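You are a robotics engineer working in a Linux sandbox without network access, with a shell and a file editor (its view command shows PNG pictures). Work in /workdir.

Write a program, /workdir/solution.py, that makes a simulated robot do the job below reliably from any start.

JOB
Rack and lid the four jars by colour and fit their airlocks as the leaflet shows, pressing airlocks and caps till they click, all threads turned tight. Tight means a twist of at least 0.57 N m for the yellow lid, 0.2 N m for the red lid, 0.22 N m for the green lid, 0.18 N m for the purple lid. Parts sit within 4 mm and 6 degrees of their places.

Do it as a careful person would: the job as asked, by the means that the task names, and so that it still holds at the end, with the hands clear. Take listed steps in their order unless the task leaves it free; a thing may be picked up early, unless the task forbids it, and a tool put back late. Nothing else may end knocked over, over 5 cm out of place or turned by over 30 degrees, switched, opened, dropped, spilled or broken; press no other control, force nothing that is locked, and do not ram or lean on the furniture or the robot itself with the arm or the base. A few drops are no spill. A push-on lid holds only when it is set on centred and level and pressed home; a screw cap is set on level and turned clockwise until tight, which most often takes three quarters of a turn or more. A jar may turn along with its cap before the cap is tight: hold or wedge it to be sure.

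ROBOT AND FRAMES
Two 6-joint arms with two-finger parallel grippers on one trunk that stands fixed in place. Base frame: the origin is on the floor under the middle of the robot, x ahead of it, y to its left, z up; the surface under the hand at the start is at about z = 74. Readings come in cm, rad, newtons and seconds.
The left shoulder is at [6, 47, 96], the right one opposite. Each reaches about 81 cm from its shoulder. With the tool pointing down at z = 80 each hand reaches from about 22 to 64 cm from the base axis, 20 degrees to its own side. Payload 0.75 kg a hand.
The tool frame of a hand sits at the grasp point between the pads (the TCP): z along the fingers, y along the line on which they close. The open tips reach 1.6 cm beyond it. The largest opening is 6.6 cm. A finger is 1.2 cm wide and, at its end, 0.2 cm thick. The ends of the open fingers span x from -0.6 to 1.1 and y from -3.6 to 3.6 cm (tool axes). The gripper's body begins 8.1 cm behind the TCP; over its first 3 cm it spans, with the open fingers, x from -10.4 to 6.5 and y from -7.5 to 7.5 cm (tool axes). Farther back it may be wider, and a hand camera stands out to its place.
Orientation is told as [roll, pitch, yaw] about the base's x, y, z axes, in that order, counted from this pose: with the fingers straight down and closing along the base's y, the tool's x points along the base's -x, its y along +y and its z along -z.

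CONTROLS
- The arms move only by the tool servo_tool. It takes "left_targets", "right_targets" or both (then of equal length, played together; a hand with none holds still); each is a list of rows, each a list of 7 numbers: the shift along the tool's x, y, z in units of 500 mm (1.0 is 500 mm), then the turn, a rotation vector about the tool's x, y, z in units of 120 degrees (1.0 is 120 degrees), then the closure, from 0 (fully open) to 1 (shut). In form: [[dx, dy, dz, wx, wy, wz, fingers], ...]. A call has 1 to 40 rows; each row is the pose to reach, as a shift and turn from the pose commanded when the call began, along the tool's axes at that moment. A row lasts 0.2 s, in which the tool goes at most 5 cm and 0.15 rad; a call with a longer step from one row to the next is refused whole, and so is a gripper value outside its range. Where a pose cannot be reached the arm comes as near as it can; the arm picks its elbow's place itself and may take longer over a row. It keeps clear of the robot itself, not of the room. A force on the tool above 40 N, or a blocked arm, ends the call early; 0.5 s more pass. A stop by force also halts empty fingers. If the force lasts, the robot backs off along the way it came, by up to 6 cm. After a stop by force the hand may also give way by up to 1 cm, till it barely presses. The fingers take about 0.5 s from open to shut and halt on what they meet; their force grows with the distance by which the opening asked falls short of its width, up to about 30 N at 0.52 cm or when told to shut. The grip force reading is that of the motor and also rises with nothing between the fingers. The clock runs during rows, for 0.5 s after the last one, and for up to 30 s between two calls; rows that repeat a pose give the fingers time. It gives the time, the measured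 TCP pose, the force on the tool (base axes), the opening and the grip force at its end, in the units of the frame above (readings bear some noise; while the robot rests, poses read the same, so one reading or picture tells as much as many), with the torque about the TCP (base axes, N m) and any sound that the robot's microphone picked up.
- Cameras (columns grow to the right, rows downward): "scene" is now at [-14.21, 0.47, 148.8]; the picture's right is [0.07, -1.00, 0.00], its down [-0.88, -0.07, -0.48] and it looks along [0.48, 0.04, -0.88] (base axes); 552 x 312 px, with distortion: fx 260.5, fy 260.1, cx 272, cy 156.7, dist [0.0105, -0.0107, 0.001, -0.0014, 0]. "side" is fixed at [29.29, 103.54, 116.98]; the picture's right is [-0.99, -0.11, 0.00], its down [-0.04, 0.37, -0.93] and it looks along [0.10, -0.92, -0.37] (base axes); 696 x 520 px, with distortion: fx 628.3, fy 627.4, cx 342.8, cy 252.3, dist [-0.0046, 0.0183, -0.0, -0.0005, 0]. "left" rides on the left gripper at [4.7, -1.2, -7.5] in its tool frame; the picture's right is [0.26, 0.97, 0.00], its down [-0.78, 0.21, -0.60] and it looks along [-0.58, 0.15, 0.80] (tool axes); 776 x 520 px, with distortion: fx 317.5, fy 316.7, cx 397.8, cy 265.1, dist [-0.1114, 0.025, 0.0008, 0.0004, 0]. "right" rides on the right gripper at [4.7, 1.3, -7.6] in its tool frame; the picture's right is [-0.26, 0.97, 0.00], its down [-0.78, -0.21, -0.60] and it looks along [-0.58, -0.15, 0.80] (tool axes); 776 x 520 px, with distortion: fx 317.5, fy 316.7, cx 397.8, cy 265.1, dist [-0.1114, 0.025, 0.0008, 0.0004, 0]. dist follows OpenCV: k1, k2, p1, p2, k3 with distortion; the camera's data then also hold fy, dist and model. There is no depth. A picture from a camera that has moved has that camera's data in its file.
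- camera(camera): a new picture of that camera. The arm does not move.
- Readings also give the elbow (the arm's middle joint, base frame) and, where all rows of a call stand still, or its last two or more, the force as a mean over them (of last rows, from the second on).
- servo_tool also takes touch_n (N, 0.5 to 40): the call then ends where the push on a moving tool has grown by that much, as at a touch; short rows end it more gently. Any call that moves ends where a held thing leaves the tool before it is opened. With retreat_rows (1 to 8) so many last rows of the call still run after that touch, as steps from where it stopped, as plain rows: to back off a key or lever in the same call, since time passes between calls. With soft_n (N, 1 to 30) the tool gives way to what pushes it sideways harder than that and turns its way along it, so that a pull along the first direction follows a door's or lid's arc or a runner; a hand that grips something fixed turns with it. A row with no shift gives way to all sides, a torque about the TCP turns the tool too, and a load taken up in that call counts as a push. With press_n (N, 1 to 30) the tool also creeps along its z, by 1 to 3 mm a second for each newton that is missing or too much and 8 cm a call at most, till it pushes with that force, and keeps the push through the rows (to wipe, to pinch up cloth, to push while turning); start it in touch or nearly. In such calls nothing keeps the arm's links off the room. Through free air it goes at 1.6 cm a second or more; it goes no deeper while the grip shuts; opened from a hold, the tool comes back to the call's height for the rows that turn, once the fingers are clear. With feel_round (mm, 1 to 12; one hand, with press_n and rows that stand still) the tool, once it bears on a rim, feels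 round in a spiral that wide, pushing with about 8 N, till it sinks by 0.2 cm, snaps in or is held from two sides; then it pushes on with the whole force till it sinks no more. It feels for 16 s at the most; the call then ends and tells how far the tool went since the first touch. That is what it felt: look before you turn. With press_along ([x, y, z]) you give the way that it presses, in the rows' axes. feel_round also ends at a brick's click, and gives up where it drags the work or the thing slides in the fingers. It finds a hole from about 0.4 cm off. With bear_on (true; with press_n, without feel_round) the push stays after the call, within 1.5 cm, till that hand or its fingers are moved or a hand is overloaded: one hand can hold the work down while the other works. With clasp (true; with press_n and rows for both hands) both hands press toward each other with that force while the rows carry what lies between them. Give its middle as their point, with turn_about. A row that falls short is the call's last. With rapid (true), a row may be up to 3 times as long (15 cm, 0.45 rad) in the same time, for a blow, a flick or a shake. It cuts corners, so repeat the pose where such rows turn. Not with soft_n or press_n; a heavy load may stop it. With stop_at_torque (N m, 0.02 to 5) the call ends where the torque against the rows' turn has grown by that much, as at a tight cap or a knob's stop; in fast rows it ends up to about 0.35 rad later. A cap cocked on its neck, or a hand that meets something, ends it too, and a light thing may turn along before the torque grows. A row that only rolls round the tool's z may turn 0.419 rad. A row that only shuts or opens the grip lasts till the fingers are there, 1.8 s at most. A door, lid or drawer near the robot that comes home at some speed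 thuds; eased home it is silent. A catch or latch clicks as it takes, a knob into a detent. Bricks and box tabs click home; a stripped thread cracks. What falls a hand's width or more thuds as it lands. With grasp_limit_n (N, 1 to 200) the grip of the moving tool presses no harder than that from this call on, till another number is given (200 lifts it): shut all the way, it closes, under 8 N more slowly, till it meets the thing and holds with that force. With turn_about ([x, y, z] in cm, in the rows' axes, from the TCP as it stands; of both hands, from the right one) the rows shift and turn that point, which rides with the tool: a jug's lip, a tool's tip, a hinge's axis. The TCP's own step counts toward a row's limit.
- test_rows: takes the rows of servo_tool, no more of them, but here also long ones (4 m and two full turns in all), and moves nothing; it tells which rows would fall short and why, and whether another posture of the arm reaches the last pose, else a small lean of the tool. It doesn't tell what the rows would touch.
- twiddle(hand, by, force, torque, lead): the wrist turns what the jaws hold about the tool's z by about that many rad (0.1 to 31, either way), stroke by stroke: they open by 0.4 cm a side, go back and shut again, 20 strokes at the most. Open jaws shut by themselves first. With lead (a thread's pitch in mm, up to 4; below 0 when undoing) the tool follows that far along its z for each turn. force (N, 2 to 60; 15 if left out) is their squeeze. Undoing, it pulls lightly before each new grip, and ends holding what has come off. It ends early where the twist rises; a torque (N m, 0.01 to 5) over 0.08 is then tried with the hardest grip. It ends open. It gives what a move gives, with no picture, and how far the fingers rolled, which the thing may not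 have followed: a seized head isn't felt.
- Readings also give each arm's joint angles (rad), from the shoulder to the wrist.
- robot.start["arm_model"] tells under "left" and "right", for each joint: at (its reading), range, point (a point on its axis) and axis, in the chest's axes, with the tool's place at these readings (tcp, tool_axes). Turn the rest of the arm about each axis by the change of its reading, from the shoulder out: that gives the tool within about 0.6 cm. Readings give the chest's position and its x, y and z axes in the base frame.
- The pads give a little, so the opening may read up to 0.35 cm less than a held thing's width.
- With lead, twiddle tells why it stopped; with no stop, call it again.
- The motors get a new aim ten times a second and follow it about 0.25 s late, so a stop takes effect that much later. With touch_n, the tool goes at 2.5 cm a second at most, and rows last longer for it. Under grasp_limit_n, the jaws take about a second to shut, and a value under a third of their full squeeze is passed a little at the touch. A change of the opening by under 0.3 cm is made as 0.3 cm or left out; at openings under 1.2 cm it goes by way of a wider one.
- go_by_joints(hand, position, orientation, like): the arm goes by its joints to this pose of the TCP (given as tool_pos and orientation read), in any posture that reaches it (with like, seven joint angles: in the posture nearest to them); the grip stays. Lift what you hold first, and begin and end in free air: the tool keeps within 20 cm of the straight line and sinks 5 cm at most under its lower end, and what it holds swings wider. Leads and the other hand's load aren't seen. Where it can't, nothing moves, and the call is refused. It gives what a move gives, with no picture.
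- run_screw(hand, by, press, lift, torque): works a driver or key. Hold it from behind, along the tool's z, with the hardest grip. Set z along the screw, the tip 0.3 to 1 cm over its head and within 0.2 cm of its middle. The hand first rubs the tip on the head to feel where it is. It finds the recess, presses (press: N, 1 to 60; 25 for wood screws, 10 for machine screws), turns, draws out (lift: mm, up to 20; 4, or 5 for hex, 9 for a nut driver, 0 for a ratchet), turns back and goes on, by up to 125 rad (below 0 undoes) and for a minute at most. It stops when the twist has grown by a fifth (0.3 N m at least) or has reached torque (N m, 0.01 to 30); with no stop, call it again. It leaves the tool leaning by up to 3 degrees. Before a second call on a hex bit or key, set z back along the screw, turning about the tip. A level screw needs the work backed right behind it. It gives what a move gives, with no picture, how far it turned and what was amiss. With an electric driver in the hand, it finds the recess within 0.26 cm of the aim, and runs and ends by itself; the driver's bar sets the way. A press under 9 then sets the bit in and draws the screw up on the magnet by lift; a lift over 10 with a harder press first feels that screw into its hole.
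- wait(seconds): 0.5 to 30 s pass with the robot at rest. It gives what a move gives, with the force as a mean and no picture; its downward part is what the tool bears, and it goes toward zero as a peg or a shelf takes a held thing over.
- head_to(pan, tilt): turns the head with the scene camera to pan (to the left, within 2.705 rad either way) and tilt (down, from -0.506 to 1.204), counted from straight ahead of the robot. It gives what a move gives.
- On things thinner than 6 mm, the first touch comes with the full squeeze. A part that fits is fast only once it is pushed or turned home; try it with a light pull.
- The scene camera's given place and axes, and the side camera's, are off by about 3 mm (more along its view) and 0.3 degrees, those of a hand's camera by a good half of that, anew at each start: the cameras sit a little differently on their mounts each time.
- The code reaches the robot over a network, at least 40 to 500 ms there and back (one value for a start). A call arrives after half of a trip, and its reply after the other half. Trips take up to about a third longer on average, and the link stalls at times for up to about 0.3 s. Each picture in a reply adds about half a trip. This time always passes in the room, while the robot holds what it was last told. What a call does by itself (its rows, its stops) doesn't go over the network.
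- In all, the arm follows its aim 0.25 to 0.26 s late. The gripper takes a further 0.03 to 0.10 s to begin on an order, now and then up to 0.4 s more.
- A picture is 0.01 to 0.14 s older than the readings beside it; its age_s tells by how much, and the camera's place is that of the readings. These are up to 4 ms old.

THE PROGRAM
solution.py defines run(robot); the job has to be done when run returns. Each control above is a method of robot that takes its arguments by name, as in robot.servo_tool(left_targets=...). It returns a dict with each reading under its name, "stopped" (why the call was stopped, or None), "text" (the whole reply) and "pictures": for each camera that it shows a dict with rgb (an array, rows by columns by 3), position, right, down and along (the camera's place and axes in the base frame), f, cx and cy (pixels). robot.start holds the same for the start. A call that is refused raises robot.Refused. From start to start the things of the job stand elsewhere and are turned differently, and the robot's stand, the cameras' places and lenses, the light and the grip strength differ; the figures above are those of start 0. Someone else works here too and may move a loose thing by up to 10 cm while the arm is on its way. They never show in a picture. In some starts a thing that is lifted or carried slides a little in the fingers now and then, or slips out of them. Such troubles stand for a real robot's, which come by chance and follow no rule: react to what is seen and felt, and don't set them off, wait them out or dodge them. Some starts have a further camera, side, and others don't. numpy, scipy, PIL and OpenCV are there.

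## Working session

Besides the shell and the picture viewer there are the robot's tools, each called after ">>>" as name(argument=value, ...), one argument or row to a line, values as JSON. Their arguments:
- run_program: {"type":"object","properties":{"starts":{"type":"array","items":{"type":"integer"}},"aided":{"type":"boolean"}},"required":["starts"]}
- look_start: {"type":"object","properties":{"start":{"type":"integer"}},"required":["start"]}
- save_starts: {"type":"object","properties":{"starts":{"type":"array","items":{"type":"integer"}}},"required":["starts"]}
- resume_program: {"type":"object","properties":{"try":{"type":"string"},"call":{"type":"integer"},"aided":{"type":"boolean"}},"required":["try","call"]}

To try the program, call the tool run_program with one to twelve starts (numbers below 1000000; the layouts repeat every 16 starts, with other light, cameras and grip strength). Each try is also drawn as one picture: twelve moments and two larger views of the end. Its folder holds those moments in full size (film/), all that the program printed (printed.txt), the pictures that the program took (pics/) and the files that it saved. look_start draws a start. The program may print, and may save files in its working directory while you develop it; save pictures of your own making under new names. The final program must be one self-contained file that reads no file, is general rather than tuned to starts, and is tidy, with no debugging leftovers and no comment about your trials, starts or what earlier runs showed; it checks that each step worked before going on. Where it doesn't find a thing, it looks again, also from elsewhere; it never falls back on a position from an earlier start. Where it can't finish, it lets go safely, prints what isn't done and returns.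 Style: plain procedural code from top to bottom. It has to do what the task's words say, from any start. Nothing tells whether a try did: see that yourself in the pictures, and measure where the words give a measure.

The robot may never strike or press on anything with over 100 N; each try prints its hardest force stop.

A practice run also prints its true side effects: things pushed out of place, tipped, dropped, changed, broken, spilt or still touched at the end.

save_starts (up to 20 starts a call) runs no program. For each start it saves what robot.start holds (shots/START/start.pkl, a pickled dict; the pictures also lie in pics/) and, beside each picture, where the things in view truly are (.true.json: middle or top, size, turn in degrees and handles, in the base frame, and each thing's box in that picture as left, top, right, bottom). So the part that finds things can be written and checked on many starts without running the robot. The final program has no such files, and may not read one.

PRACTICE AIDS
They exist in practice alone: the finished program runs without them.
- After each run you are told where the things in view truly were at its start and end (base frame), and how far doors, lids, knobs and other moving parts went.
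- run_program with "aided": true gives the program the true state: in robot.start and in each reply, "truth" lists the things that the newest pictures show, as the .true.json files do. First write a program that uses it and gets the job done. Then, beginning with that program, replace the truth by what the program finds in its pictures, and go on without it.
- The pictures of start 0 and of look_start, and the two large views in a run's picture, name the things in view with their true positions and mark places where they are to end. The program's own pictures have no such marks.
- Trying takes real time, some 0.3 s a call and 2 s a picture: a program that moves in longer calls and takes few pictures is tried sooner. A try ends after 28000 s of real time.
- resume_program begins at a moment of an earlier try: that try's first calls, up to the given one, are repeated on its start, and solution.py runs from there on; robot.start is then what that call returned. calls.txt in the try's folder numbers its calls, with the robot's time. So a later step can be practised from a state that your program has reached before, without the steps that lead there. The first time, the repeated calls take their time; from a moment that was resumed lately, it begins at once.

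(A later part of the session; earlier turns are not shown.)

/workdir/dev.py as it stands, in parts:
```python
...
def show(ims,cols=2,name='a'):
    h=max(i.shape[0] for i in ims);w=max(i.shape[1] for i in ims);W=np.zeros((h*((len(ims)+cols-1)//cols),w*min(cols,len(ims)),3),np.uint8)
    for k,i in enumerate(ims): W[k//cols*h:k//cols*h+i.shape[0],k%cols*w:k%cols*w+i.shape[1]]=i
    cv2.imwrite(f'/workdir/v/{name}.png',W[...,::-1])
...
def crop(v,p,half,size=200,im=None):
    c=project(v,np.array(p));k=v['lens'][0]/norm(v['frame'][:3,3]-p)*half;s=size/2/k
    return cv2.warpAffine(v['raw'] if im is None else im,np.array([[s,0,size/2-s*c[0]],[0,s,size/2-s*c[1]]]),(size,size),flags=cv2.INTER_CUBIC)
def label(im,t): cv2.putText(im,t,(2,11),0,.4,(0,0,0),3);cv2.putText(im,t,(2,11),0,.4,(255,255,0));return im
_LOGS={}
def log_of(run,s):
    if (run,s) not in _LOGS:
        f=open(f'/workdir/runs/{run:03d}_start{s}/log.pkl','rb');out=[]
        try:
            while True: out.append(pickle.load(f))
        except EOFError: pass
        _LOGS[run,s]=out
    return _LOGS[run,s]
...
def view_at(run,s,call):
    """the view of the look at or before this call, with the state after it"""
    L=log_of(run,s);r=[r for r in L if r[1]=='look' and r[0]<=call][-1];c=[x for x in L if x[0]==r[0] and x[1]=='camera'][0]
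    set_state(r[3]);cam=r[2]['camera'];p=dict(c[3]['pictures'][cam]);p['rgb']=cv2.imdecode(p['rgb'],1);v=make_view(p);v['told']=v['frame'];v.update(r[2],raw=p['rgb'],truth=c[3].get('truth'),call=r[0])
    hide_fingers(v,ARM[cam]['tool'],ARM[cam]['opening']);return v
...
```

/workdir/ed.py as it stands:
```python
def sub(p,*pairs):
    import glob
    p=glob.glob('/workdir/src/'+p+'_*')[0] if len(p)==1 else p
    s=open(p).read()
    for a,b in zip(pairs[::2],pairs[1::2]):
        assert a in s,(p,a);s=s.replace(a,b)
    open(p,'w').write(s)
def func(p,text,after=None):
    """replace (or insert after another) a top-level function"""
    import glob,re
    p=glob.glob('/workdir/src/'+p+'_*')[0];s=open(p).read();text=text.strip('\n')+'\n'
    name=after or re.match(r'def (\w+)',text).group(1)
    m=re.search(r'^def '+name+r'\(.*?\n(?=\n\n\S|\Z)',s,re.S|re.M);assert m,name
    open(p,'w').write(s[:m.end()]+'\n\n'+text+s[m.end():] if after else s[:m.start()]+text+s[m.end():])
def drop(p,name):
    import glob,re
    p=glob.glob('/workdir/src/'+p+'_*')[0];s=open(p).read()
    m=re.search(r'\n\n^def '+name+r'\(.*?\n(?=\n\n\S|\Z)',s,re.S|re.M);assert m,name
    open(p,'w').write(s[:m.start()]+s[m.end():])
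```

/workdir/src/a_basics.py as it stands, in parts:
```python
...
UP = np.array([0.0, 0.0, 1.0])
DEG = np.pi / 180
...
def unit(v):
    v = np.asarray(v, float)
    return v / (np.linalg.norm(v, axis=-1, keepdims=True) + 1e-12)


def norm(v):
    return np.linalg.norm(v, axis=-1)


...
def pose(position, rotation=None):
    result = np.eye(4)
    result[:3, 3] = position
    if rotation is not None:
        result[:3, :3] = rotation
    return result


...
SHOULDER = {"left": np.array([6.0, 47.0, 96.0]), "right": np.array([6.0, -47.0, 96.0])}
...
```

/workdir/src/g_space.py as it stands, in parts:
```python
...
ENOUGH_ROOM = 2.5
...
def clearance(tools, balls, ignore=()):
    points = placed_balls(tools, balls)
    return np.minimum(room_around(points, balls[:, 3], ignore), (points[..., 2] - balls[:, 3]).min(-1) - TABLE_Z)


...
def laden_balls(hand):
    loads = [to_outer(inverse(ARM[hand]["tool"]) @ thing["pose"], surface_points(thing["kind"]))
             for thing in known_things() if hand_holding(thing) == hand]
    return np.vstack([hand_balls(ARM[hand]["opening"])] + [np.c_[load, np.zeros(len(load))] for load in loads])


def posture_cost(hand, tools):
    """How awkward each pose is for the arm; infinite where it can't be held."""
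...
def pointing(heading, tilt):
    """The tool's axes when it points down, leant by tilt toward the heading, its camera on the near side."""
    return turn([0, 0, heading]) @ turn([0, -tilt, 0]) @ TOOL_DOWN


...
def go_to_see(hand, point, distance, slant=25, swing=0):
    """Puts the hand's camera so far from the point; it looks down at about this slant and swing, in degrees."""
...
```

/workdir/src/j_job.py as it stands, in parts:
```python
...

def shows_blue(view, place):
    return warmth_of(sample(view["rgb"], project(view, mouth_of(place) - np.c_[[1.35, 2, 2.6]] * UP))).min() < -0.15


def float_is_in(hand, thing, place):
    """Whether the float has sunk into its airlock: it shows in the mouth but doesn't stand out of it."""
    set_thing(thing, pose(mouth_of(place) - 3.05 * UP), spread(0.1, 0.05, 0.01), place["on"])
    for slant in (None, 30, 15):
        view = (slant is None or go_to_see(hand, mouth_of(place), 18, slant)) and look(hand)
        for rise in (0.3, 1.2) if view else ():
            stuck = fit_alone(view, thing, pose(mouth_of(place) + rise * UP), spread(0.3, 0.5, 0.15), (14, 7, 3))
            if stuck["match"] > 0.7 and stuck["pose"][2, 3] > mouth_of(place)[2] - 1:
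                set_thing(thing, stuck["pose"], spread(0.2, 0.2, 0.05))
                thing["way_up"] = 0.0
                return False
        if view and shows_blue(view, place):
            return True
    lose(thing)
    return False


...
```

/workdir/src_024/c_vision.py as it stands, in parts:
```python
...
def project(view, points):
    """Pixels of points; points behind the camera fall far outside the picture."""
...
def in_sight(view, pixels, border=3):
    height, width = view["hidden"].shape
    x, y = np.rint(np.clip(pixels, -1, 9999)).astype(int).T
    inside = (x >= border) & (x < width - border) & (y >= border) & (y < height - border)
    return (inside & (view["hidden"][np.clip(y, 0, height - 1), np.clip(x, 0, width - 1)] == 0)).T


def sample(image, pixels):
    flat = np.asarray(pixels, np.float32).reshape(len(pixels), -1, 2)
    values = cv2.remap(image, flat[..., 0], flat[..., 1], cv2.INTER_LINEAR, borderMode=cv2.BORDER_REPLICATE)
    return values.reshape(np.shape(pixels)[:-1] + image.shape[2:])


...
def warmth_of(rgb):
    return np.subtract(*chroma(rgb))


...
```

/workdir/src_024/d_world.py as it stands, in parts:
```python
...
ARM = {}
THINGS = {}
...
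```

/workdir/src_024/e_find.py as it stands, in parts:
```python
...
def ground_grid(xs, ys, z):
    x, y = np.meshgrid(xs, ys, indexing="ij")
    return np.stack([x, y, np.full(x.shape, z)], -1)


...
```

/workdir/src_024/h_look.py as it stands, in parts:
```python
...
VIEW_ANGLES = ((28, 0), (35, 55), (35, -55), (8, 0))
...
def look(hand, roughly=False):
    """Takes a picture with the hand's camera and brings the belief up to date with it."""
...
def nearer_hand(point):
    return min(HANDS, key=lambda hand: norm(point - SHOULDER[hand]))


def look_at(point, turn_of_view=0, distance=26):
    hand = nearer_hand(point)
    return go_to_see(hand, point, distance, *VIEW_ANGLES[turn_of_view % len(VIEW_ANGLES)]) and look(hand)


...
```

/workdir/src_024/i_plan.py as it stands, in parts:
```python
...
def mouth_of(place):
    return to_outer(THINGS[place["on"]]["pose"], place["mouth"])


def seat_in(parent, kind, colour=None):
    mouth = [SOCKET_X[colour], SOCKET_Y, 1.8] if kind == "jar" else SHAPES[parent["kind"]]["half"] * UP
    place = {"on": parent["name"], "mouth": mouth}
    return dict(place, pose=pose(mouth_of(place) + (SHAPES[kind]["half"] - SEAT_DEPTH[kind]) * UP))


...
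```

```bash
cd /workdir; export OMP_NUM_THREADS=1; cat > t71.py <<'E'
exec(open("dev.py").read())
import re
def feat(v,place):
    g=ground_grid(np.linspace(-1,1,11),np.linspace(-1,1,11),-1.75).reshape(-1,3);pts=mouth_of(place)+g[norm(g[:,:2])<1.05]
    px=project(v,pts);w=np.sort(warmth_of(sample(v['rgb'],px)))
    old=warmth_of(sample(v["rgb"], project(v, mouth_of(place) - np.c_[[1.35, 2, 2.6]] * UP))).min()
    return w[3],old,in_sight(v,px).mean()
P,N=[],[];IP,IN=[],[]
for run in (24,23):
  for d in sorted(glob.glob(f'runs/{run:03d}_start*'))[::-1]:
    t0=time.time()
    s=int(d.split('start')[1]);L=log_of(run,s);txt=open(d+'/out.txt').read().split('\n');last=0
    for l in txt:
        c0=l[:5].strip()
        if not c0.isdigit(): continue
        c0=int(c0)
        if '<enter' in l and '= True' in l: last=c0
        if '<float_is_in' in l and ',90.' in l.split(')')[0]:
            a=l.split('@')[1].split('(')[0]
            for c in [r[0] for r in L if r[1]=='look' and last<r[0]<=c0]:
                v=view_at(run,s,c);pl=seat_in(THINGS[a],'float');P.append(feat(v,pl)+(s,c));IP.append(crop(v,mouth_of(pl)-UP,3,160))
        if '<sits_in' in l and 'airlock' in l.split('(')[0] and '= True' in l:
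            a='airlock'+l.split('airlock')[1].split('(')[0]
            v=view_at(run,s,c0);pl=seat_in(THINGS[a],'float');N.append(feat(v,pl)+(s,c0));IN.append(crop(v,mouth_of(pl)-UP,3,160))
    _LOGS.clear();print(s,len(P),len(N),round(time.time()-t0,1),flush=True)
P=np.array(P);N=np.array(N);pickle.dump((P,N,IP,IN),open('/tmp/blue.pkl','wb'))
print(len(P),np.percentile(P[:,0],[0,25,50,75,90,95,100]));print(P[np.argsort(-P[:,0])[:8]]);print(P[P[:,3]==426]);print(len(N),np.percentile(N[:,0],[0,2,5,25,50]));print(N[np.argsort(N[:,0])[:4]])
show([label(IP[i],'%.2f %.2f'%tuple(P[i,:2])) for i in np.argsort(-P[:,0])[:8]]+[label(IN[i],'%.2f %.2f'%tuple(N[i,:2])) for i in np.argsort(N[:,0])[:8]],8)
E
timeout 500 python3 t71.py 2>&1 | tail -45
```

```text
426 3 4 0.6
425 7 9 0.7
424 11 14 0.6
422 15 18 0.5
421 19 22 0.6
419 23 26 0.5
418 27 30 0.5
416 31 35 0.6
415 36 40 0.6
414 40 44 0.7
413 44 48 0.5
412 48 52 0.5
411 52 57 0.7
410 57 61 0.6
409 61 66 0.6
408 65 71 0.7
407 69 75 0.6
406 73 79 0.6
405 77 84 0.7
404 81 88 0.5
403 85 92 0.7
402 89 97 0.6
401 93 101 0.5
400 97 106 0.7
97 [-1.24 -1.03 -0.97 -0.89 -0.54 -0.38 -0.07]
[[ -0.07   0.02   1.   426.   652.  ]
 [ -0.17  -0.08   1.   426.   656.  ]
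 [ -0.22  -0.1    1.   426.   654.  ]
 [ -0.24  -0.2    1.   410.   665.  ]
 [ -0.27  -0.15   1.   410.   663.  ]
 [ -0.4   -0.35   1.   425.   708.  ]
 [ -0.43  -0.3    1.   422.   727.  ]
 [ -0.49  -0.25   1.   419.   716.  ]]
[[ -0.07   0.02   1.   426.   652.  ]
 [ -0.22  -0.1    1.   426.   654.  ]
 [ -0.17  -0.08   1.   426.   656.  ]]
106 [-0.13 -0.11 -0.04  0.02  0.06]
[[ -0.13  -0.13   1.   421.   557.  ]
 [ -0.12  -0.12   1.   421.   596.  ]
 [ -0.11  -0.12   1.   421.   668.  ]
 [ -0.11  -0.1    1.   421.   642.  ]]
```

View /workdir/v/a.png

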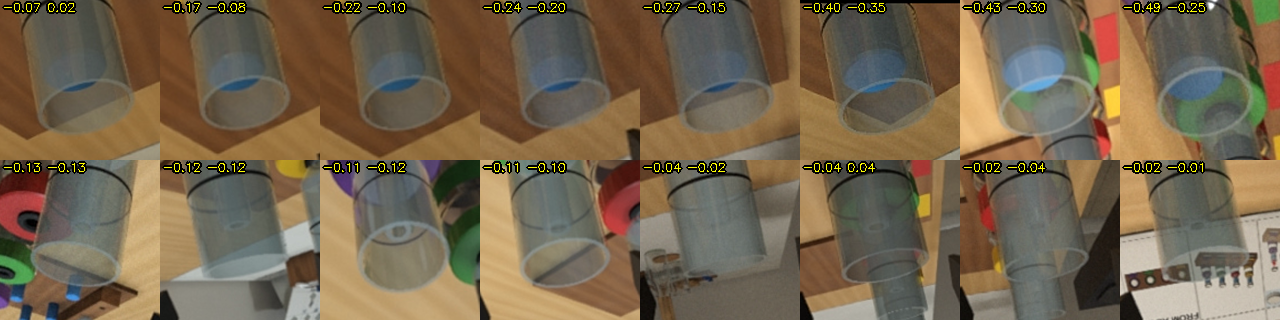

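```bash
cd /workdir; cat src/h_look.py; sed -n 1,110p src/c_vision.py
```

```text
# ---------------------------------------------------------------- looking and searching

VIEW_ANGLES = ((28, 0), (35, 55), (35, -55), (8, 0))
IN_THE_FINGERS = np.array([0.25, 0.1, 0.25, 0.04, 0.1, 0.04])


def centred(hand, frame):
    """A round part in shut fingers lies midway between them and square to them."""
    local = inverse(ARM[hand]["tool"]) @ frame
    square = [0, 1, 0] if abs(local[1, 2]) > 0.7 else [1, 0, 1]
    axes = turn_onto(local[:3, 2], local[:3, 2] * square) @ local[:3, :3]
    return ARM[hand]["tool"] @ pose(local[:3, 3] * [1, 0, 1], axes)


def slid_poses(hand, frame):
    """Where a held part may be after it has slid or swung in the fingers."""
    tool, frame = ARM[hand]["tool"], centred(hand, frame)
    across, closing, along = tool[:3, :3].T
    swung = [turned_about(frame, to_outer(tool, [0.3, 0, 1]), angle * closing) for angle in np.linspace(-1, 1, 9)]
    shifts = [x * across + z * along for x in (-0.6, 0, 0.6) for z in (-0.7, -0.35, 0, 0.35, 0.7, 1.05)]
    return swung + [shifted(start, shift) for start in swung[3:6] for shift in shifts]


def has_sunk(thing):
    """Whether a part in this pose would reach into what it rests on."""
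    points = to_outer(thing["pose"], surface_points(thing["kind"]))
    parts = [other["name"] for other in known_things() if other["kind"] in PARTS]
    return thing["kind"] not in CARRIERS and min(room_around(points, 0, parts), points[:, 2].min() - TABLE_Z) < -0.45


def refit(view, thing):
    """Tries to find a thing that matches badly close by, as after a nudge or a slide in the fingers."""
    whole = rate(view, as_a_whole(thing))
    if whole["share"] < 0.25 or whole["match"] > SURE_MATCH[whole["kind"]] + 0.15 * (thing["on"] in HANDS):
        return
    starts, doubt, reaches = [thing["pose"]], spread(0.6, 0.5, 0.15, 0.15), (22, 12, 6, 3)
    if thing["on"] in HANDS:
        starts, reaches = slid_poses(thing["on"], thing["pose"]), (14, 7, 3)
        doubt = IN_THE_FINGERS * [1, 0.5, 1, 1, 1, 1]
    elif thing["kind"] in CARRIERS:
        doubt = 1.25 * ON_THE_TABLE
    fits = sorted((fit_alone(view, whole, start, doubt, reaches) for start in starts), key=merit)
    best = max((fit_alone(view, whole, fit["pose"], doubt) for fit in fits[-4:]), key=merit)
    better = best["match"] > max(SURE_MATCH[whole["kind"]], whole["match"] + 0.07)
    if better and best["share"] > 0.6 * whole["share"] and (thing["on"] or not has_sunk(best)):
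        set_thing(thing, best["pose"], doubt / 2, thing["on"])
        correct_belief(view, [THINGS[name] for name in with_riders(thing)])
        rate(view, thing)


def lose(thing):
    """Gives up the belief about a thing and about all that it carries; only a screwed-on lid stays with its jar."""
    for other in known_things():
        if other["on"] == thing["name"] and other["screwed"]:
            other["known"] = False
        elif other["on"] == thing["name"]:
            lose(other)
    thing.update(known=False, fitted=False, screwed=False, tight=False, missed=0, on=None, local=thing["pose"])


def vouched_for(thing, things):
    """Whether something that is fitted on this thing is seen in its place."""
    return any(other["on"] == thing["name"] and other["fitted"]
               and ((other["share"] > 0.3 and other["match"] > 0.6) or vouched_for(other, things)) for other in things)


def jar_under(name):
    """The racked jar that is, or carries, the thing of this name."""
    thing = THINGS.get(name)
    return thing and (thing if thing["on"] == "rack" else jar_under(thing["on"]))


def check_racked_jars(things):
    """Gives up a racked jar if neither it nor what it carries shows in several good pictures running."""
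    if any(thing["share"] > 0.3 and thing["match"] > 0.7 and not hand_holding(thing) for thing in things):
        for jar in [thing for thing in known_things() if thing["on"] == "rack"]:
            matches = [thing["match"] for thing in things if thing["share"] > 0.5 and jar_under(thing["name"]) is jar]
            jar["missed"] = (jar["missed"] + bool(matches)) * (max(matches, default=0) < 0.2)
            if jar["missed"] >= 4:
                lose(jar)


def look(hand, roughly=False):
    """Takes a picture with the hand's camera and brings the belief up to date with it."""
    view = take_view(hand)
    if roughly:
        align_roughly(view)
    BELIEF["cov"][SLOTS[hand], SLOTS[hand]] += np.diag((0.01 * ARM_SPREAD) ** 2)
    things = [thing for thing in known_things()
              if norm(thing["pose"][:3, 3] - view["frame"][:3, 3]) < 36 + SHAPES[thing["kind"]]["radius"]]
    for thing in things:
        if thing["kind"] in CARRIERS:
            loosen(thing, spread(0.02, 0, 0, 0.001))
        elif not thing["fitted"] or thing["on"] in HANDS:
            loosen(thing, spread(0.02, 0.02, 0.003, 0.003) * (2.5 if thing["on"] in HANDS else 1))
    correct_belief(view, things)
    for thing in things:
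        rate(view, thing)
    for thing in things:
        sure = SURE_MATCH[thing["kind"]]
        if (thing["fitted"] and thing["on"] not in HANDS) or vouched_for(thing, things):
            continue
        refit(view, thing)
        if thing["kind"] == "rack" and thing["share"] > 0.3 and thing["match"] < 0.5 * sure:
            find_rack_again(view)
        elif thing["kind"] not in CARRIERS and thing["on"] is None:
            check_way_up(view, thing)
            if thing["share"] > 0.55 and thing["match"] < 0.55 * sure:
                lose(thing)
    check_racked_jars(things)
    find_parts(view)
    return view


def nearer_hand(point):
    return min(HANDS, key=lambda hand: norm(point - SHOULDER[hand]))


def look_at(point, turn_of_view=0, distance=26):
    hand = nearer_hand(point)
    return go_to_see(hand, point, distance, *VIEW_ANGLES[turn_of_view % len(VIEW_ANGLES)]) and look(hand)


def overview(pan=0.1, tilt=1.0):
    for hand in HANDS:
        park(hand)
        ARM[hand]["closure"] = 0.0
    take_reading(ROBOT["robot"].head_to(pan=pan, tilt=tilt))
    return take_view("scene")


def search(kinds):
    """Looks closely wherever the head's picture shows a missing part's colour, then all over the table."""
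    scene = overview()
    holder, rack = THINGS["holder"]["pose"], THINGS["rack"]["pose"]
    sweep = [to_outer(holder, [x, 12, 1]) for x in (-5, 6)] + [to_outer(rack, [x, 3, 2]) for x in (-10, 10)]
    grid = ground_grid(np.arange(30, 75, 14), np.arange(-60, 80, 17), TABLE_Z + 2).reshape(-1, 3)
    visits = []
    while missing_parts(kinds) and len(visits) < 40:
        missing = missing_parts(kinds)
        hints = [point_at_height(scene, middle, TABLE_Z + (6 if thing["kind"] == "jar" else 2)) for thing in missing
                 for middle, _, _ in colour_patches(scene, unexplained(scene, thing), thing["kind"])[:3]]
        board = THINGS["board" if missing[0]["colour"] in COLOURS else "holder"]
        home = (missing[0] if missing[0]["pose"][2, 3] else board)["pose"]
        spots = [(point, 0) for point in hints] + [(home[:3, 3], 0.9)]
        spots += [(point, 1 + norm(point - home[:3, 3]) / 60) for point in sweep]
        spots += [(point, 1.3 + norm(point - home[:3, 3]) / 60) for point in grid[table_margin(grid) > 3]]
        counts = [sum(norm(point - visit) < 5 for visit in visits) for point, _ in spots]
        choice = int(np.argmin([0.7 * count + delay for count, (_, delay) in zip(counts, spots)]))
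        visits.append(spots[choice][0])
        look_at(visits[-1], counts[choice] + 3 * (choice > len(hints)))
    return not missing_parts(kinds)


def survey():
    """Finds the table and the rack, learns both arms' errors from views of the rack, and finds all parts."""
    for kind in CARRIERS:
        add_thing(kind, kind, "wood")
    for kind, colour in (("lid", None), ("jar", None), ("float", "blue"), ("airlock", "clear"), ("cap", "white")):
        for number, own in enumerate(COLOURS):
            add_thing(f"{kind} {number + 1}" if colour else f"{own} {kind}", kind, colour or own)
    rack = THINGS["rack"]
    for pan, tilt in ((0.1, 1.0), (0.4, 0.9), (-0.3, 0.9)):
        scene = overview(pan, tilt)
        find_carrier(scene, rack, np.arange(-30, 40, 0.8))
        if rack["known"]:
            break
    else:
        return False
    find_table(scene)
    for name, side in (("board", 1), ("holder", -1)):
        find_carrier(scene, THINGS[name], rack["pose"][1, 3] + side * np.arange(20, 50, 0.8))
    for hand, side, board in (("right", 1, THINGS["holder"]), ("left", -1, THINGS["board"])):
        for slant, swing in ((25, 0), (35, 55), (15, -55)):
            go_to_see(hand, to_outer(rack["pose"], [6 * side, 0, 2]), 28, slant, swing)
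            look(hand, roughly=True)
        for depth, slant, swing in ((-5, 20, 0), (11, 20, 25 * side)) if board["known"] else ():
            go_to_see(hand, to_outer(board["pose"], [3 * side, depth, 2]), 29, slant, swing)
            look(hand)
    if missing_parts(PARTS):
        search(PARTS)
    return True


def make_sure_of(thing):
    """Looks at a lying part from other sides till it is clear which end is its top."""
    for turn_of_view in (1, 2, 0, 3):
        if thing["known"] and thing["pose"][2, 2] < 0.6 and thing["way_up"] < 0.9:
            look_at(thing["pose"][:3, 3], turn_of_view, 23)


# ---------------------------------------------------------------- pictures

def make_view(picture):
    """The picture with its lens and with its camera's frame as the robot tells it."""
    left, _, right = np.linalg.svd(np.array([picture["right"], picture["down"], picture["along"]]).T)
    rgb = cv2.GaussianBlur(np.asarray(picture["rgb"], np.float32), (0, 0), 0.7)
    lens = (picture["f"], picture.get("fy", picture["f"]), picture["cx"] - 0.5, picture["cy"] - 0.5,
            *picture.get("dist", np.zeros(5))[:4])
    return {"rgb": rgb, "lens": lens, "frame": pose(picture["position"], left @ right),
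            "hidden": np.zeros(rgb.shape[:2], np.uint8)}


def project(view, points):
    """Pixels of points; points behind the camera fall far outside the picture."""
    fx, fy, cx, cy, k1, k2, p1, p2 = view["lens"]
    inner = to_inner(view["frame"], points)
    depth = np.maximum(inner[..., 2], 0.25 * norm(inner[..., :2]) + 1e-6)
    x, y = inner[..., 0] / depth, inner[..., 1] / depth
    r2 = x * x + y * y
    gain = 1 + k1 * r2 + k2 * r2 * r2
    return np.stack([fx * (x * gain + 2 * p1 * x * y + p2 * (r2 + 2 * x * x)) + cx,
                     fy * (y * gain + 2 * p2 * x * y + p1 * (r2 + 2 * y * y)) + cy], -1)


def sight_lines(view, pixels):
    fx, fy, cx, cy = view["lens"][:4]
    flat = cv2.undistortPoints(np.asarray(pixels, float).reshape(-1, 1, 2),
                               np.array([[fx, 0, cx], [0, fy, cy], [0, 0, 1]]), np.array(view["lens"][4:]))
    lines = unit(np.c_[flat.reshape(-1, 2), np.ones(len(flat))]) @ view["frame"][:3, :3].T
    return lines.reshape(np.shape(pixels)[:-1] + (3,))


def point_at_height(view, pixels, z):
    lines, eye = sight_lines(view, pixels), view["frame"][:3, 3]
    return eye + lines * ((z - eye[2]) / np.minimum(lines[..., 2:], -1e-3))


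def in_sight(view, pixels, border=3):
    height, width = view["hidden"].shape
    x, y = np.rint(np.clip(pixels, -1, 9999)).astype(int).T
    inside = (x >= border) & (x < width - border) & (y >= border) & (y < height - border)
    return (inside & (view["hidden"][np.clip(y, 0, height - 1), np.clip(x, 0, width - 1)] == 0)).T


def sample(image, pixels):
    flat = np.asarray(pixels, np.float32).reshape(len(pixels), -1, 2)
    values = cv2.remap(image, flat[..., 0], flat[..., 1], cv2.INTER_LINEAR, borderMode=cv2.BORDER_REPLICATE)
    return values.reshape(np.shape(pixels)[:-1] + image.shape[2:])


def hide_fingers(view, tool, opening):
    blend = np.linspace(0, 1, 5)[:, None, None, None]
    for side in (-1, 1):
        for piece in FINGER:
            corners = (piece + [0, opening / 2, 0]) * [1, side, 1]
            points = (corners[:, None] * blend + corners[None] * (1 - blend)).reshape(-1, 3)
            pixels = np.clip(project(view, to_outer(tool, points)), -3000, 3000)
            cv2.fillConvexPoly(view["hidden"], cv2.convexHull(pixels.astype(np.int32)), 1)
    near = cv2.dilate(view["hidden"], np.ones((25, 25), np.uint8)) > 0
    core = cv2.erode(view["hidden"], np.ones((13, 13), np.uint8)) > 0
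    black = (view["rgb"].max(2) < 75) & (np.ptp(view["rgb"], axis=2) < 28)
    view["hidden"] = cv2.dilate((core | (near & black)).astype(np.uint8), np.ones((7, 7), np.uint8))


def chroma(rgb):
    logs = np.log(rgb + 8)
    return logs[..., 0] - logs[..., 1], logs[..., 2] - logs[..., 1]


def warmth_of(rgb):
    return np.subtract(*chroma(rgb))


def likeness(rgb, colour):
    """How well pixels match a part's colour, from 0 to 1."""
    red, blue = chroma(rgb)
    if colour == "yellow":
        return ramp(-red - blue, 0.28, 0.44) * ramp(red, -0.05, 0.03)
    if colour == "red":
        return ramp(red + blue, 0.1, 0.3) * ramp(-blue, -0.15, -0.05) * ramp(red, 0.2, 0.35)
    if colour == "green":
        return ramp(-red, 0.03, 0.15) * ramp(-blue, 0.08, 0.2)
    if colour == "purple":
        return ramp(red, 0.03, 0.13) * ramp(blue, 0.05, 0.2)
    if colour == "blue":
        return ramp(blue - red, 0.15, 0.35) * ramp(-red, 0.0, 0.1) * ramp(blue, -0.02, 0.06)
    grey = ramp(-np.hypot(red - 0.03, blue + 0.05), -0.3, -0.16)
    return grey * (ramp(rgb[..., 1], 60, 110) if colour == "white" else ramp(rgb[..., 1], 45, 70))


# ---------------------------------------------------------------- matching shapes to edges

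def outline_of(kind, frame, eye):
    """The edge points that face the eye: position, tangent, outward direction, cue, edge number."""
    rows, eye = SHAPES[kind]["edges"], to_inner(frame, eye)
    toward = unit(eye - rows[:, :3])
    a, b = ((rows[:, i:i + 3] * toward).sum(1) + (norm(rows[:, i:i + 3]) == 0) for i in (6, 9))
    is_outline = (np.maximum(a, b) > 0.03) & (np.minimum(a, b) < 0.03)
    cue = np.where(is_outline, rows[:, 15], np.where(np.minimum(a, b) > 0.15, rows[:, 16], 0))
    outward = np.where(is_outline[:, None], rows[:, 6:9] + rows[:, 9:12], rows[:, 12:15])
    found = [np.c_[rows[:, :6], outward, cue, rows[:, 17]][cue > 0]]
    for number, (r0, z0, r1, z1, flank_cue) in enumerate(SHAPES[kind]["flanks"]):
        cosine = (r0 + (r1 - r0) * (eye[2] - z0) / (z1 - z0)) / (norm(eye[:2]) + 1e-9)
        if abs(cosine) < 0.8 and ("jar" not in kind or unit(eye)[2] < 0.91):
            for side in (-1, 1):
                angle = np.arctan2(eye[1], eye[0]) + side * np.arccos(cosine)
                radial = np.array([np.cos(angle), np.sin(angle), 0])
                line = straight(radial * r0 + UP * z0, radial * r1 + UP * z1, UP, UP, radial, flank_cue, "none", 0.33)
```

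```bash
cd /workdir; cat src/f_motion.py src/g_space.py
```

```text
# ---------------------------------------------------------------- moving
# The joints are soft springs with friction. Their torques tell how far each lags behind its command,
# so commands are led ahead by what friction and a wanted push will take.

STIFFNESS = np.array([180.0, 143.0, 280.0, 55.0, 110.0, 30.0])
FRICTION = np.array([0.38, 2.2, 1.55, 0.11, 0.33, 0.06])
UNBORNE = np.array([0.0, 0.45, 0.15, 0.0, 0.0, 0.0])
SAG = np.array([0.0, 0.002, 0.0015, 0.008, 0.008, 0.0])
FULL_OPENING = 6.6


def push_torques(hand, angles, push):
    """The joint torques with which the tool pushes down by so many N."""
    return -push * jacobian(hand, angles)[2] / 100


def motor_torques(hand):
    angles, push = ARM[hand]["angles"], ARM[hand]["push"]
    _, points, axes = arm_chain(hand, angles)
    force, moment = ROBOT["reading"][hand + "_ft_force"] - push * UP, ROBOT["reading"][hand + "_wrist_torque"]
    return push_torques(hand, angles, push) - np.cross(axes, points[4] - points) @ force / 100 - axes @ moment


def command_for(hand, angles, torques):
    return tool_at(hand, angles + torques / STIFFNESS - SAG * gravity_load(hand, angles))


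def spring_torques(hand):
    """The joint torques that the lag behind the command tells."""
    angles = ARM[hand]["angles"]
    return np.nan_to_num(angles_for(hand, ARM[hand]["command"]) - angles + SAG * gravity_load(hand, angles)) * STIFFNESS


def reckon_command(hand, added_doubt):
    """Blends the command as it was sent with the one that the torques tell."""
    arm = ARM[hand]
    felt = command_for(hand, arm["angles"], motor_torques(hand))
    doubt = arm["doubt"] + added_doubt
    gain = doubt / (doubt + (300 if arm["push"] or arm["bound"] else 1))
    arm.update(command=nudged(arm["command"], gain * step_between(arm["command"], felt)), doubt=doubt * (1 - gain))


def send_commands(commands, **options):
    """One servo call for one hand or both; steps that are too long are split. False if it was stopped."""
    rows = {hand: [ARM[hand]["command"]] for hand in commands}
    for poses in zip(*commands.values()):
        steps = [step_between(rows[hand][-1], command) for hand, command in zip(commands, poses)]
        parts = int(max(max(norm(step[:3]) / 4.8, norm(step[3:]) / 0.145) for step in steps)) + 1
        for hand, step in zip(commands, steps):
            rows[hand] += [nudged(rows[hand][-1], step * (i + 1) / parts) for i in range(parts)]
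    for hand, poses in rows.items():
        options[hand + "_targets"] = [[*map(float, np.r_[step[:3, 3] / 50, turn_vector(step[:3, :3]) / (120 * DEG)]),
                                       ARM[hand]["closure"]] for step in inverse(poses[0]) @ poses[1:41]]
    reading = ROBOT["robot"].servo_tool(**options)
    ROBOT["heard"] += reading["text"]
    take_reading(reading)
    for hand, poses in rows.items():
        moved = step_between(poses[0], poses[-1])
        ARM[hand]["command"] = poses[:41][-1]
        reckon_command(hand, 0.4 + (norm(moved[:3]) / 15) ** 2 + norm(moved[3:]) ** 2)
    cut_short = any(float(cm) > 0.65 for cm in re.findall(r"short by ([\d.]+) cm", reading["text"]))
    if reading["stopped"] or cut_short:
        for hand in HANDS:
            ARM[hand]["push"] = 0.0
            reckon_command(hand, 1e6)
    return not (reading["stopped"] or cut_short)


def commands_along(hand, path, pushes):
    """Commanded poses that lead the soft arm along true joint angles while it pushes down so hard."""
    last = ARM[hand]["angles"]
    side = np.clip((spring_torques(hand) + UNBORNE) / FRICTION, -1, 1) * (ARM[hand]["push"] == 0)
    commands = []
    for angles, push in zip(path, pushes):
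        motor = angles - joint_error(hand, angles)
        side = np.clip(side + (motor - last) / 0.0015, -1, 1)
        torques = push_torques(hand, angles, push) if push else side * FRICTION - UNBORNE
        commands.append(command_for(hand, motor, torques))
        last = motor
    return commands + [commands[-1] if pushes[-1] else command_for(hand, last, -UNBORNE)]


def follow(paths, rest=1, push=0.0):
    """Leads the hands along paths of true joint angles. False if that is impossible or was stopped."""
    if any(np.isnan(path).any() for path in paths.values()):
        return False
    count = max(len(path) for path in paths.values()) + rest
    commands = {}
    for hand, path in paths.items():
        pushes = ARM[hand]["push"] + (push - ARM[hand]["push"]) * ramp(np.arange(count), -1, min(3, count - 1))
        commands[hand] = np.array(commands_along(hand, list(path) + [path[-1]] * (count - len(path)), pushes))
        ARM[hand]["push"] = push
    return all(send_commands({hand: poses[rows] for hand, poses in commands.items()})
               for rows in np.array_split(np.arange(count + 1), count // 24 + 1))


def goal_angles(hand, tools):
    """The true joint angles at which the hand truly has these poses."""
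    return angles_for(hand, inverse(base_error(hand)) @ tools)


def line_path(hand, start, end, speed):
    """Joint angles along a straight line at about this many cm a second."""
    step = step_between(start, end)
    count = int(max(norm(step[:3]) / (0.2 * speed), norm(step[3:]) / min(0.1, 0.025 * speed))) + 1
    return goal_angles(hand, np.array([nudged(start, step * (i + 1) / count) for i in range(count)]))


def go_straight(hand, goal, speed=10.0, rest=1, push=0.0):
    return follow({hand: line_path(hand, ARM[hand]["tool"], goal, speed)}, rest, push)


def settle(hand, goal, within=0.08, tries=3):
    """Repeats small corrections till the hand rests at the goal; a joint that stays short is led further."""
    lead, before, most = 0.0, 0.0, 0.8 * FRICTION / STIFFNESS
    for _ in range(tries):
        miss = step_between(ARM[hand]["tool"], goal)
        if norm(miss[:3] * [1, 1, 0.5]) < within and norm(miss[3:]) < 0.15 * within:
            break
        short = goal_angles(hand, goal) - true_angles(hand)
        lead, before = np.clip(lead + 0.8 * short, -most, most) * (short * before > 0), short
        follow({hand: line_path(hand, ARM[hand]["tool"], goal, 3.0) + lead}, 2)


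def set_opening(hand, opening):
    ARM[hand]["closure"] = float(np.clip(1 - opening / FULL_OPENING, 0, 1))
    send_commands({hand: [ARM[hand]["command"]]})


def joint_path(hand, start, end, speed=18.0):
    probes = [tool_at(hand, start + (end - start) * s) for s in np.linspace(0, 1, 7)]
    steps = np.array([step_between(a, b) for a, b in zip(probes, probes[1:])])
    count = int(6 * max(norm(steps[:, :3]).max() / (0.2 * speed), norm(steps[:, 3:]).max() / 0.12)) + 1
    return start + (end - start) * np.c_[np.r_[0.3, 1:count + 1] / count]


# ---------------------------------------------------------------- keeping clear
# A hand is a set of balls: x, y, z in its tool frame, and radius.

BODY = np.array([[x, y, -9.6, 2.3] for x in (-1.5, 1.5) for y in (-6, -3, 0, 3, 6)]
                + [[5.4, y, -8.4, 2.0] for y in (-1.3, 1.3)]
                + [[0, 0, -13, 3.9], [0, 0, -16.5, 3.9], [0, 0, -20, 4.5], [-4.5, 0, -13.5, 2.6], [-8, 0, -12.8, 3.8]])
FINGER_SLICES = np.array([[1.7, 0.55, 0.0, 0.3], [0.7, 0.85, 0.1, 0.7], [-0.5, 1.2, 0.2, 1.2], [-2.0, 1.5, 0.35, 1.8],
                          [-3.6, 1.9, 0.5, 2.4], [-5.2, 2.4, 0.65, 3.1], [-7.0, 2.2, 0.75, 3.4]])
PLATFORM = {"drums": [], "boxes": [([-19.5, 0, 70], [40, 70, 13.3])]}
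ENOUGH_ROOM = 2.5


def hand_balls(opening):
    fingers = [[0.3 + across * half, side * (opening / 2 + out), z, 0] for z, half, inner, outer in FINGER_SLICES
               for side in (-1, 1) for across, out in ((-1, inner), (1, inner), (-1, outer), (0, outer), (1, outer))]
    return np.vstack([fingers, BODY])


def surface_points(kind):
    angle = np.arange(12) * np.pi / 6
    points = [np.c_[radius * np.cos(angle), radius * np.sin(angle), 0 * angle + z]
              for radius, low, high in SHAPES[kind]["drums"] for z in np.linspace(low, high, int((high - low) / 2) + 2)]
    for middle, half in SHAPES[kind]["boxes"]:
        points += [np.linspace(a, b, int(norm(b - a)) + 1) for z in (0.5 - half[2], half[2])
                   for a, b, _ in rectangle_sides(middle + z * UP, *half[:2])]
    return np.vstack(points)


def distance_to(solid, points):
    """How far points, given in a shape's own frame, lie outside it."""
    beyond = [abs(points - middle) - half for middle, half in solid["boxes"]]
    beyond += [np.stack([norm(points[..., :2]) - radius, abs(points[..., 2] - (low + high) / 2) - (high - low) / 2], -1)
               for radius, low, high in solid["drums"]]
    return np.min([norm(np.maximum(b, 0)) + np.minimum(b.max(-1), 0) for b in beyond], 0)


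def room_around(points, radii, ignore=()):
    """For each set of balls, the least distance to the furniture and to the things at rest."""
    room = np.full(points.shape[:-1], ENOUGH_ROOM) + radii
    solids = [(SHAPES[thing["kind"]], thing["pose"]) for thing in known_things()
              if thing["name"] not in ignore and not hand_holding(thing)]
    for solid, frame in solids + FURNITURE + [(PLATFORM, np.eye(4))]:
        reach = np.hypot(solid.get("radius", np.inf), solid.get("half", 0)) + room
        near = (abs(points[..., 1] - frame[1, 3]) < reach) & (abs(points[..., 0] - frame[0, 3]) < reach)
        if near.any():
            room[near] = np.minimum(room[near], distance_to(solid, to_inner(frame, points[near])))
    return (room - radii).min(-1)


def placed_balls(tools, balls):
    return balls[:, :3] @ np.swapaxes(tools[..., :3, :3], -1, -2) + tools[..., None, :3, 3]


def clearance(tools, balls, ignore=()):
    points = placed_balls(tools, balls)
    return np.minimum(room_around(points, balls[:, 3], ignore), (points[..., 2] - balls[:, 3]).min(-1) - TABLE_Z)


def told_room(hand, tool):
    """How far from its platform the robot takes the gripper's body to be; it won't go on where that is little."""
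    angles = goal_angles(hand, tool)
    told = tool_at(hand, angles - joint_error(hand, angles))
    return (distance_to(PLATFORM, placed_balls(told, BODY)) - BODY[:, 3]).min()


def laden_balls(hand):
    loads = [to_outer(inverse(ARM[hand]["tool"]) @ thing["pose"], surface_points(thing["kind"]))
             for thing in known_things() if hand_holding(thing) == hand]
    return np.vstack([hand_balls(ARM[hand]["opening"])] + [np.c_[load, np.zeros(len(load))] for load in loads])


def posture_cost(hand, tools):
    """How awkward each pose is for the arm; infinite where it can't be held."""
    angles = goal_angles(hand, tools)
    stretch = norm(tools[..., :3, 3] - 19.98 * tools[..., :3, 2] - SHOULDER[hand])
    fold = angles[..., 4] - 0.6 * np.minimum(np.cos(angles[..., 5]), 0)
    fine = ((angles > JOINT_LOW + 0.22) & (angles < JOINT_HIGH - [0.1, 0.07, 0.1, 0.7, 0.2, 0.22])).all(-1)
    fine &= (angles[..., 4] > 0.36) & (stretch < 58.7) & (fold < 2.2)
    cost = (np.maximum(stretch - 51, 0) / 3.5) ** 2 + 2 * ramp(-angles[..., 4], -0.65, -0.36)
    return np.where(fine, cost + 0.06 * angles[..., 5] ** 2, np.inf)


def pointing(heading, tilt):
    """The tool's axes when it points down, leant by tilt toward the heading, its camera on the near side."""
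    return turn([0, 0, heading]) @ turn([0, -tilt, 0]) @ TOOL_DOWN


def spare_room(tools, ends, balls):
    """How much more room than wanted the hand has at each pose; near a way's ends it may be as tight as there."""
    wanted = (clearance(ends, balls) - 0.3 + 0.25 * norm(tools[..., None, :3, 3] - ends[:, :3, 3])).min(-1)
    return clearance(tools, balls) - np.minimum(wanted, 2.0)


def within_roll(hand, tools, start):
    """The poses, rolled back about the tool's z where the wrist would run into its end on the way from the start."""
    first = goal_angles(hand, start)[5]
    rolls = first + (goal_angles(hand, tools)[..., 5] - first + np.pi) % (2 * np.pi) - np.pi
    back = np.nan_to_num(np.clip(rolls, -2.8, 2.8) - rolls)
    return tools @ np.reshape([pose(0, turn(angle * UP)) for angle in back.ravel()], tools.shape)


def raised(hand, tool, height, balls):
    """A handy pose at this height to which the way up from the tool's pose is clear."""
    inward = unit((SHOULDER[hand] - tool[:3, 3]) * [1, 1, 0])
    shifts = np.array([(height - tool[2, 3]) * UP + back * inward + side * np.cross(UP, inward)
                       for back in (0, -3, 2, 4, 7, 11, 16, 22) for side in (0, -4, 4, -9, 9)])
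    ways = np.array([[shifted(tool, share * shift) for share in np.linspace(0.1, 1, 8)] for shift in shifts])
    ways = within_roll(hand, ways, tool)
    awkward = np.minimum(posture_cost(hand, ways), 200)
    cramped = -np.minimum(spare_room(ways, tool[None], balls).min(1), 0)
    return ways[np.argmin(0.4 * norm(shifts[:, :2]) + awkward[:, -1] + 0.2 * awkward.mean(1) + 20 * cramped), -1]


def route_through(hand, stops, speed):
    """A path that goes straight up and down, as far as the wrist allows, and by the joints in between."""
    legs = []
    for number, (start, end) in enumerate(zip(stops, stops[1:])):
        line = line_path(hand, start, end, 0.8 * speed)
        keeps_line = len(stops) > 2 and number != 1 and ((line[:, 4] > 0.3) & (abs(line[:, 5]) < 3)).all()
        legs.append(line if keeps_line else joint_path(hand, goal_angles(hand, start), goal_angles(hand, end), speed))
    return np.vstack(legs)


def travel(hand, goal, speed=18.0):
    """Moves to the goal by the lowest route that keeps clear of everything."""
    ends, balls, tried = np.array([ARM[hand]["tool"], goal]), laden_balls(hand), []
    for rise in (None, 0, 3, 6, 10, 14, 19):
        tops = [] if rise is None else [raised(hand, end, ends[:, 2, 3].max() + rise, balls) for end in ends]
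        stops = np.array([ends[0], *tops, goal])
        if not np.isnan(goal_angles(hand, stops)).any():
            path = route_through(hand, stops, speed)
            tools = np.array([base_error(hand) @ tool_at(hand, angles)
                              for angles in np.r_[path, (path[1:] + path[:-1]) / 2]])
            tried.append((spare_room(tools, ends, balls).min(), stops))
            if tried[-1][0] >= 0:
                break
    margin, stops = max(tried, key=lambda route: route[0], default=(-np.inf, None))
    return margin > -1.2 and follow({hand: route_through(hand, stops, speed if margin > -0.2 else speed / 2)})


def park(hand):
    side = np.sign(SHOULDER[hand][1])
    spot = pose([28, 50 * side, 105], pointing(0, 0.1))
    return norm(ARM[hand]["tool"][:3, 3] - spot[:3, 3]) < 6 or travel(hand, spot, 22)


def go_to_see(hand, point, distance, slant=25, swing=0):
    """Puts the hand's camera so far from the point; it looks down at about this slant and swing, in degrees."""
    bearing = np.arctan2(*(point - SHOULDER[hand])[1::-1])
    turns = np.array([[a, b] for a in range(-90, 91, 15) for b in range(-20, 51, 10)])
    spot = ARM[hand]["mount"][:3, 3] * [1, 0, 1] + distance * np.array([-0.28, 0, 0.96])
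    tools = np.array([pose(point, pointing(bearing + a * DEG, b * DEG)) @ pose(-spot) for a, b in turns])
    cost = posture_cost(hand, tools) + (((turns - [swing, slant - 16]) / [25, 12]) ** 2).sum(1)
    cost += 40 * (ENOUGH_ROOM - clearance(tools, laden_balls(hand)))
    return cost.min() < 60 and park(OTHER[hand]) and travel(hand, tools[np.argmin(cost)])
```

```bash
cd /workdir; export OMP_NUM_THREADS=1; PYTHONPATH=/workdir python3 - <<'E'
from ed import *
func('j', '''def shows_blue(view, place):
    """Whether the picture is blue where the top of a float would be in this airlock."""
    top = mouth_of(place) + ground_grid(np.linspace(-0.9, 0.9, 10), np.linspace(-0.9, 0.9, 10), -1.75)
    return np.percentile(warmth_of(sample(view["rgb"], project(view, top))), 4) < -0.2
''')
sub('j', '''    for slant in (None, 30, 15):
        view = (slant is None or go_to_see(hand, mouth_of(place), 18, slant)) and look(hand)
''', '''    for turn_of_view in (None, 0, 3, 1):
        view = look(hand) if turn_of_view is None else look_at(mouth_of(place), turn_of_view, 18)
''')
E
cat > t72.py <<'E'
exec(open("dev.py").read())
# which slants do the follow-up looks reach, for each airlock, in a few runs
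def go(hand, point, distance, slant=25, swing=0):
    bearing = np.arctan2(*(point - SHOULDER[hand])[1::-1])
    turns = np.array([[a, b] for a in range(-90, 91, 15) for b in range(-20, 51, 10)])
    spot = ARM[hand]["mount"][:3, 3] * [1, 0, 1] + distance * np.array([-0.28, 0, 0.96])
    tools = np.array([pose(point, pointing(bearing + a * DEG, b * DEG)) @ pose(-spot) for a, b in turns])
    cost = posture_cost(hand, tools) + (((turns - [swing, slant - 16]) / [25, 12]) ** 2).sum(1)
    cost += 40 * (ENOUGH_ROOM - clearance(tools, laden_balls(hand)))
    t=tools[np.argmin(cost)];eye=(t@ARM[hand]['mount'])[:3,3]
    return '%s c%.0f sl%.0f'%(hand[0],cost.min(),np.arccos(unit(eye-point)[2])/DEG)
for run,s,c in ((24,426,652),(23,410,663),(24,425,708),(24,419,716)):
    v=view_at(run,s,c)
    for a in range(1,5):
        pl=seat_in(THINGS[f'airlock {a}'],'float');m=mouth_of(pl)
        print(s,m,shows_blue(v,pl),[go(nearer_hand(m),m,18,*VIEW_ANGLES[k]) for k in (0,3,1)])
E
python3 t72.py; sed -i 's/return w\[3\],old/return np.percentile(warmth_of(sample(v["rgb"], project(v, mouth_of(place) + ground_grid(np.linspace(-0.9, 0.9, 10), np.linspace(-0.9, 0.9, 10), -1.75)))), 4),old/' t71.py; python3 t71.py | tail -18
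```

```text
426 [32.5  11.91 93.23] False ['l c0 sl27', 'l c0 sl17', 'l c0 sl36']
426 [32.9   2.78 93.26] False ['l c0 sl36', 'l c3 sl27', 'l c0 sl36']
426 [33.2  -6.17 93.29] False ['r c0 sl27', 'r c2 sl27', 'r c0 sl36']
426 [32.31 20.58 93.2 ] False ['l c0 sl27', 'l c0 sl7', 'l c0 sl36']
410 [32.1  11.65 93.23] False ['l c0 sl27', 'l c0 sl17', 'l c0 sl36']
410 [32.6   2.63 93.24] False ['l c0 sl36', 'l c3 sl27', 'l c0 sl36']
410 [33.08 -6.29 93.26] False ['r c0 sl26', 'r c2 sl17', 'r c0 sl36']
410 [31.72 20.66 93.19] True ['l c0 sl27', 'l c0 sl8', 'l c0 sl36']
425 [32.97 21.2  93.19] True ['l c0 sl27', 'l c0 sl7', 'l c0 sl36']
425 [32.89 -5.63 93.21] False ['r c0 sl27', 'r c2 sl27', 'r c0 sl36']
425 [32.79 12.37 93.17] False ['l c0 sl27', 'l c0 sl17', 'l c0 sl36']
425 [32.76  3.16 93.18] False ['l c0 sl27', 'l c3 sl27', 'l c0 sl36']
419 [32.54 15.42 93.2 ] True ['l c0 sl27', 'l c0 sl7', 'l c0 sl36']
419 [32.48  6.41 93.25] True ['l c0 sl27', 'l c2 sl17', 'l c0 sl36']
419 [32.29 -2.5  93.23] True ['r c0 sl36', 'r c3 sl27', 'r c0 sl36']
419 [ 32.29 -11.58  93.23] True ['r c0 sl27', 'r c0 sl17', 'r c0 sl36']
400 97 106 0.8
97 [-1.24 -1.03 -0.97 -0.89 -0.54 -0.39 -0.09]
[[ -0.09   0.02   1.   426.   652.  ]
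 [ -0.25  -0.2    1.   410.   665.  ]
 [ -0.26  -0.08   1.   426.   656.  ]
 [ -0.27  -0.15   1.   410.   663.  ]
 [ -0.35  -0.1    1.   426.   654.  ]
 [ -0.4   -0.35   1.   425.   708.  ]
 [ -0.42  -0.3    1.   422.   727.  ]
 [ -0.5   -0.25   1.   419.   716.  ]]
[[ -0.09   0.02   1.   426.   652.  ]
 [ -0.35  -0.1    1.   426.   654.  ]
 [ -0.26  -0.08   1.   426.   656.  ]]
106 [-0.12 -0.11 -0.04  0.03  0.07]
[[ -0.12  -0.13   1.   421.   557.  ]
 [ -0.12  -0.12   1.   421.   596.  ]
 [ -0.11  -0.12   1.   421.   668.  ]
 [ -0.1   -0.1    1.   421.   642.  ]]
```

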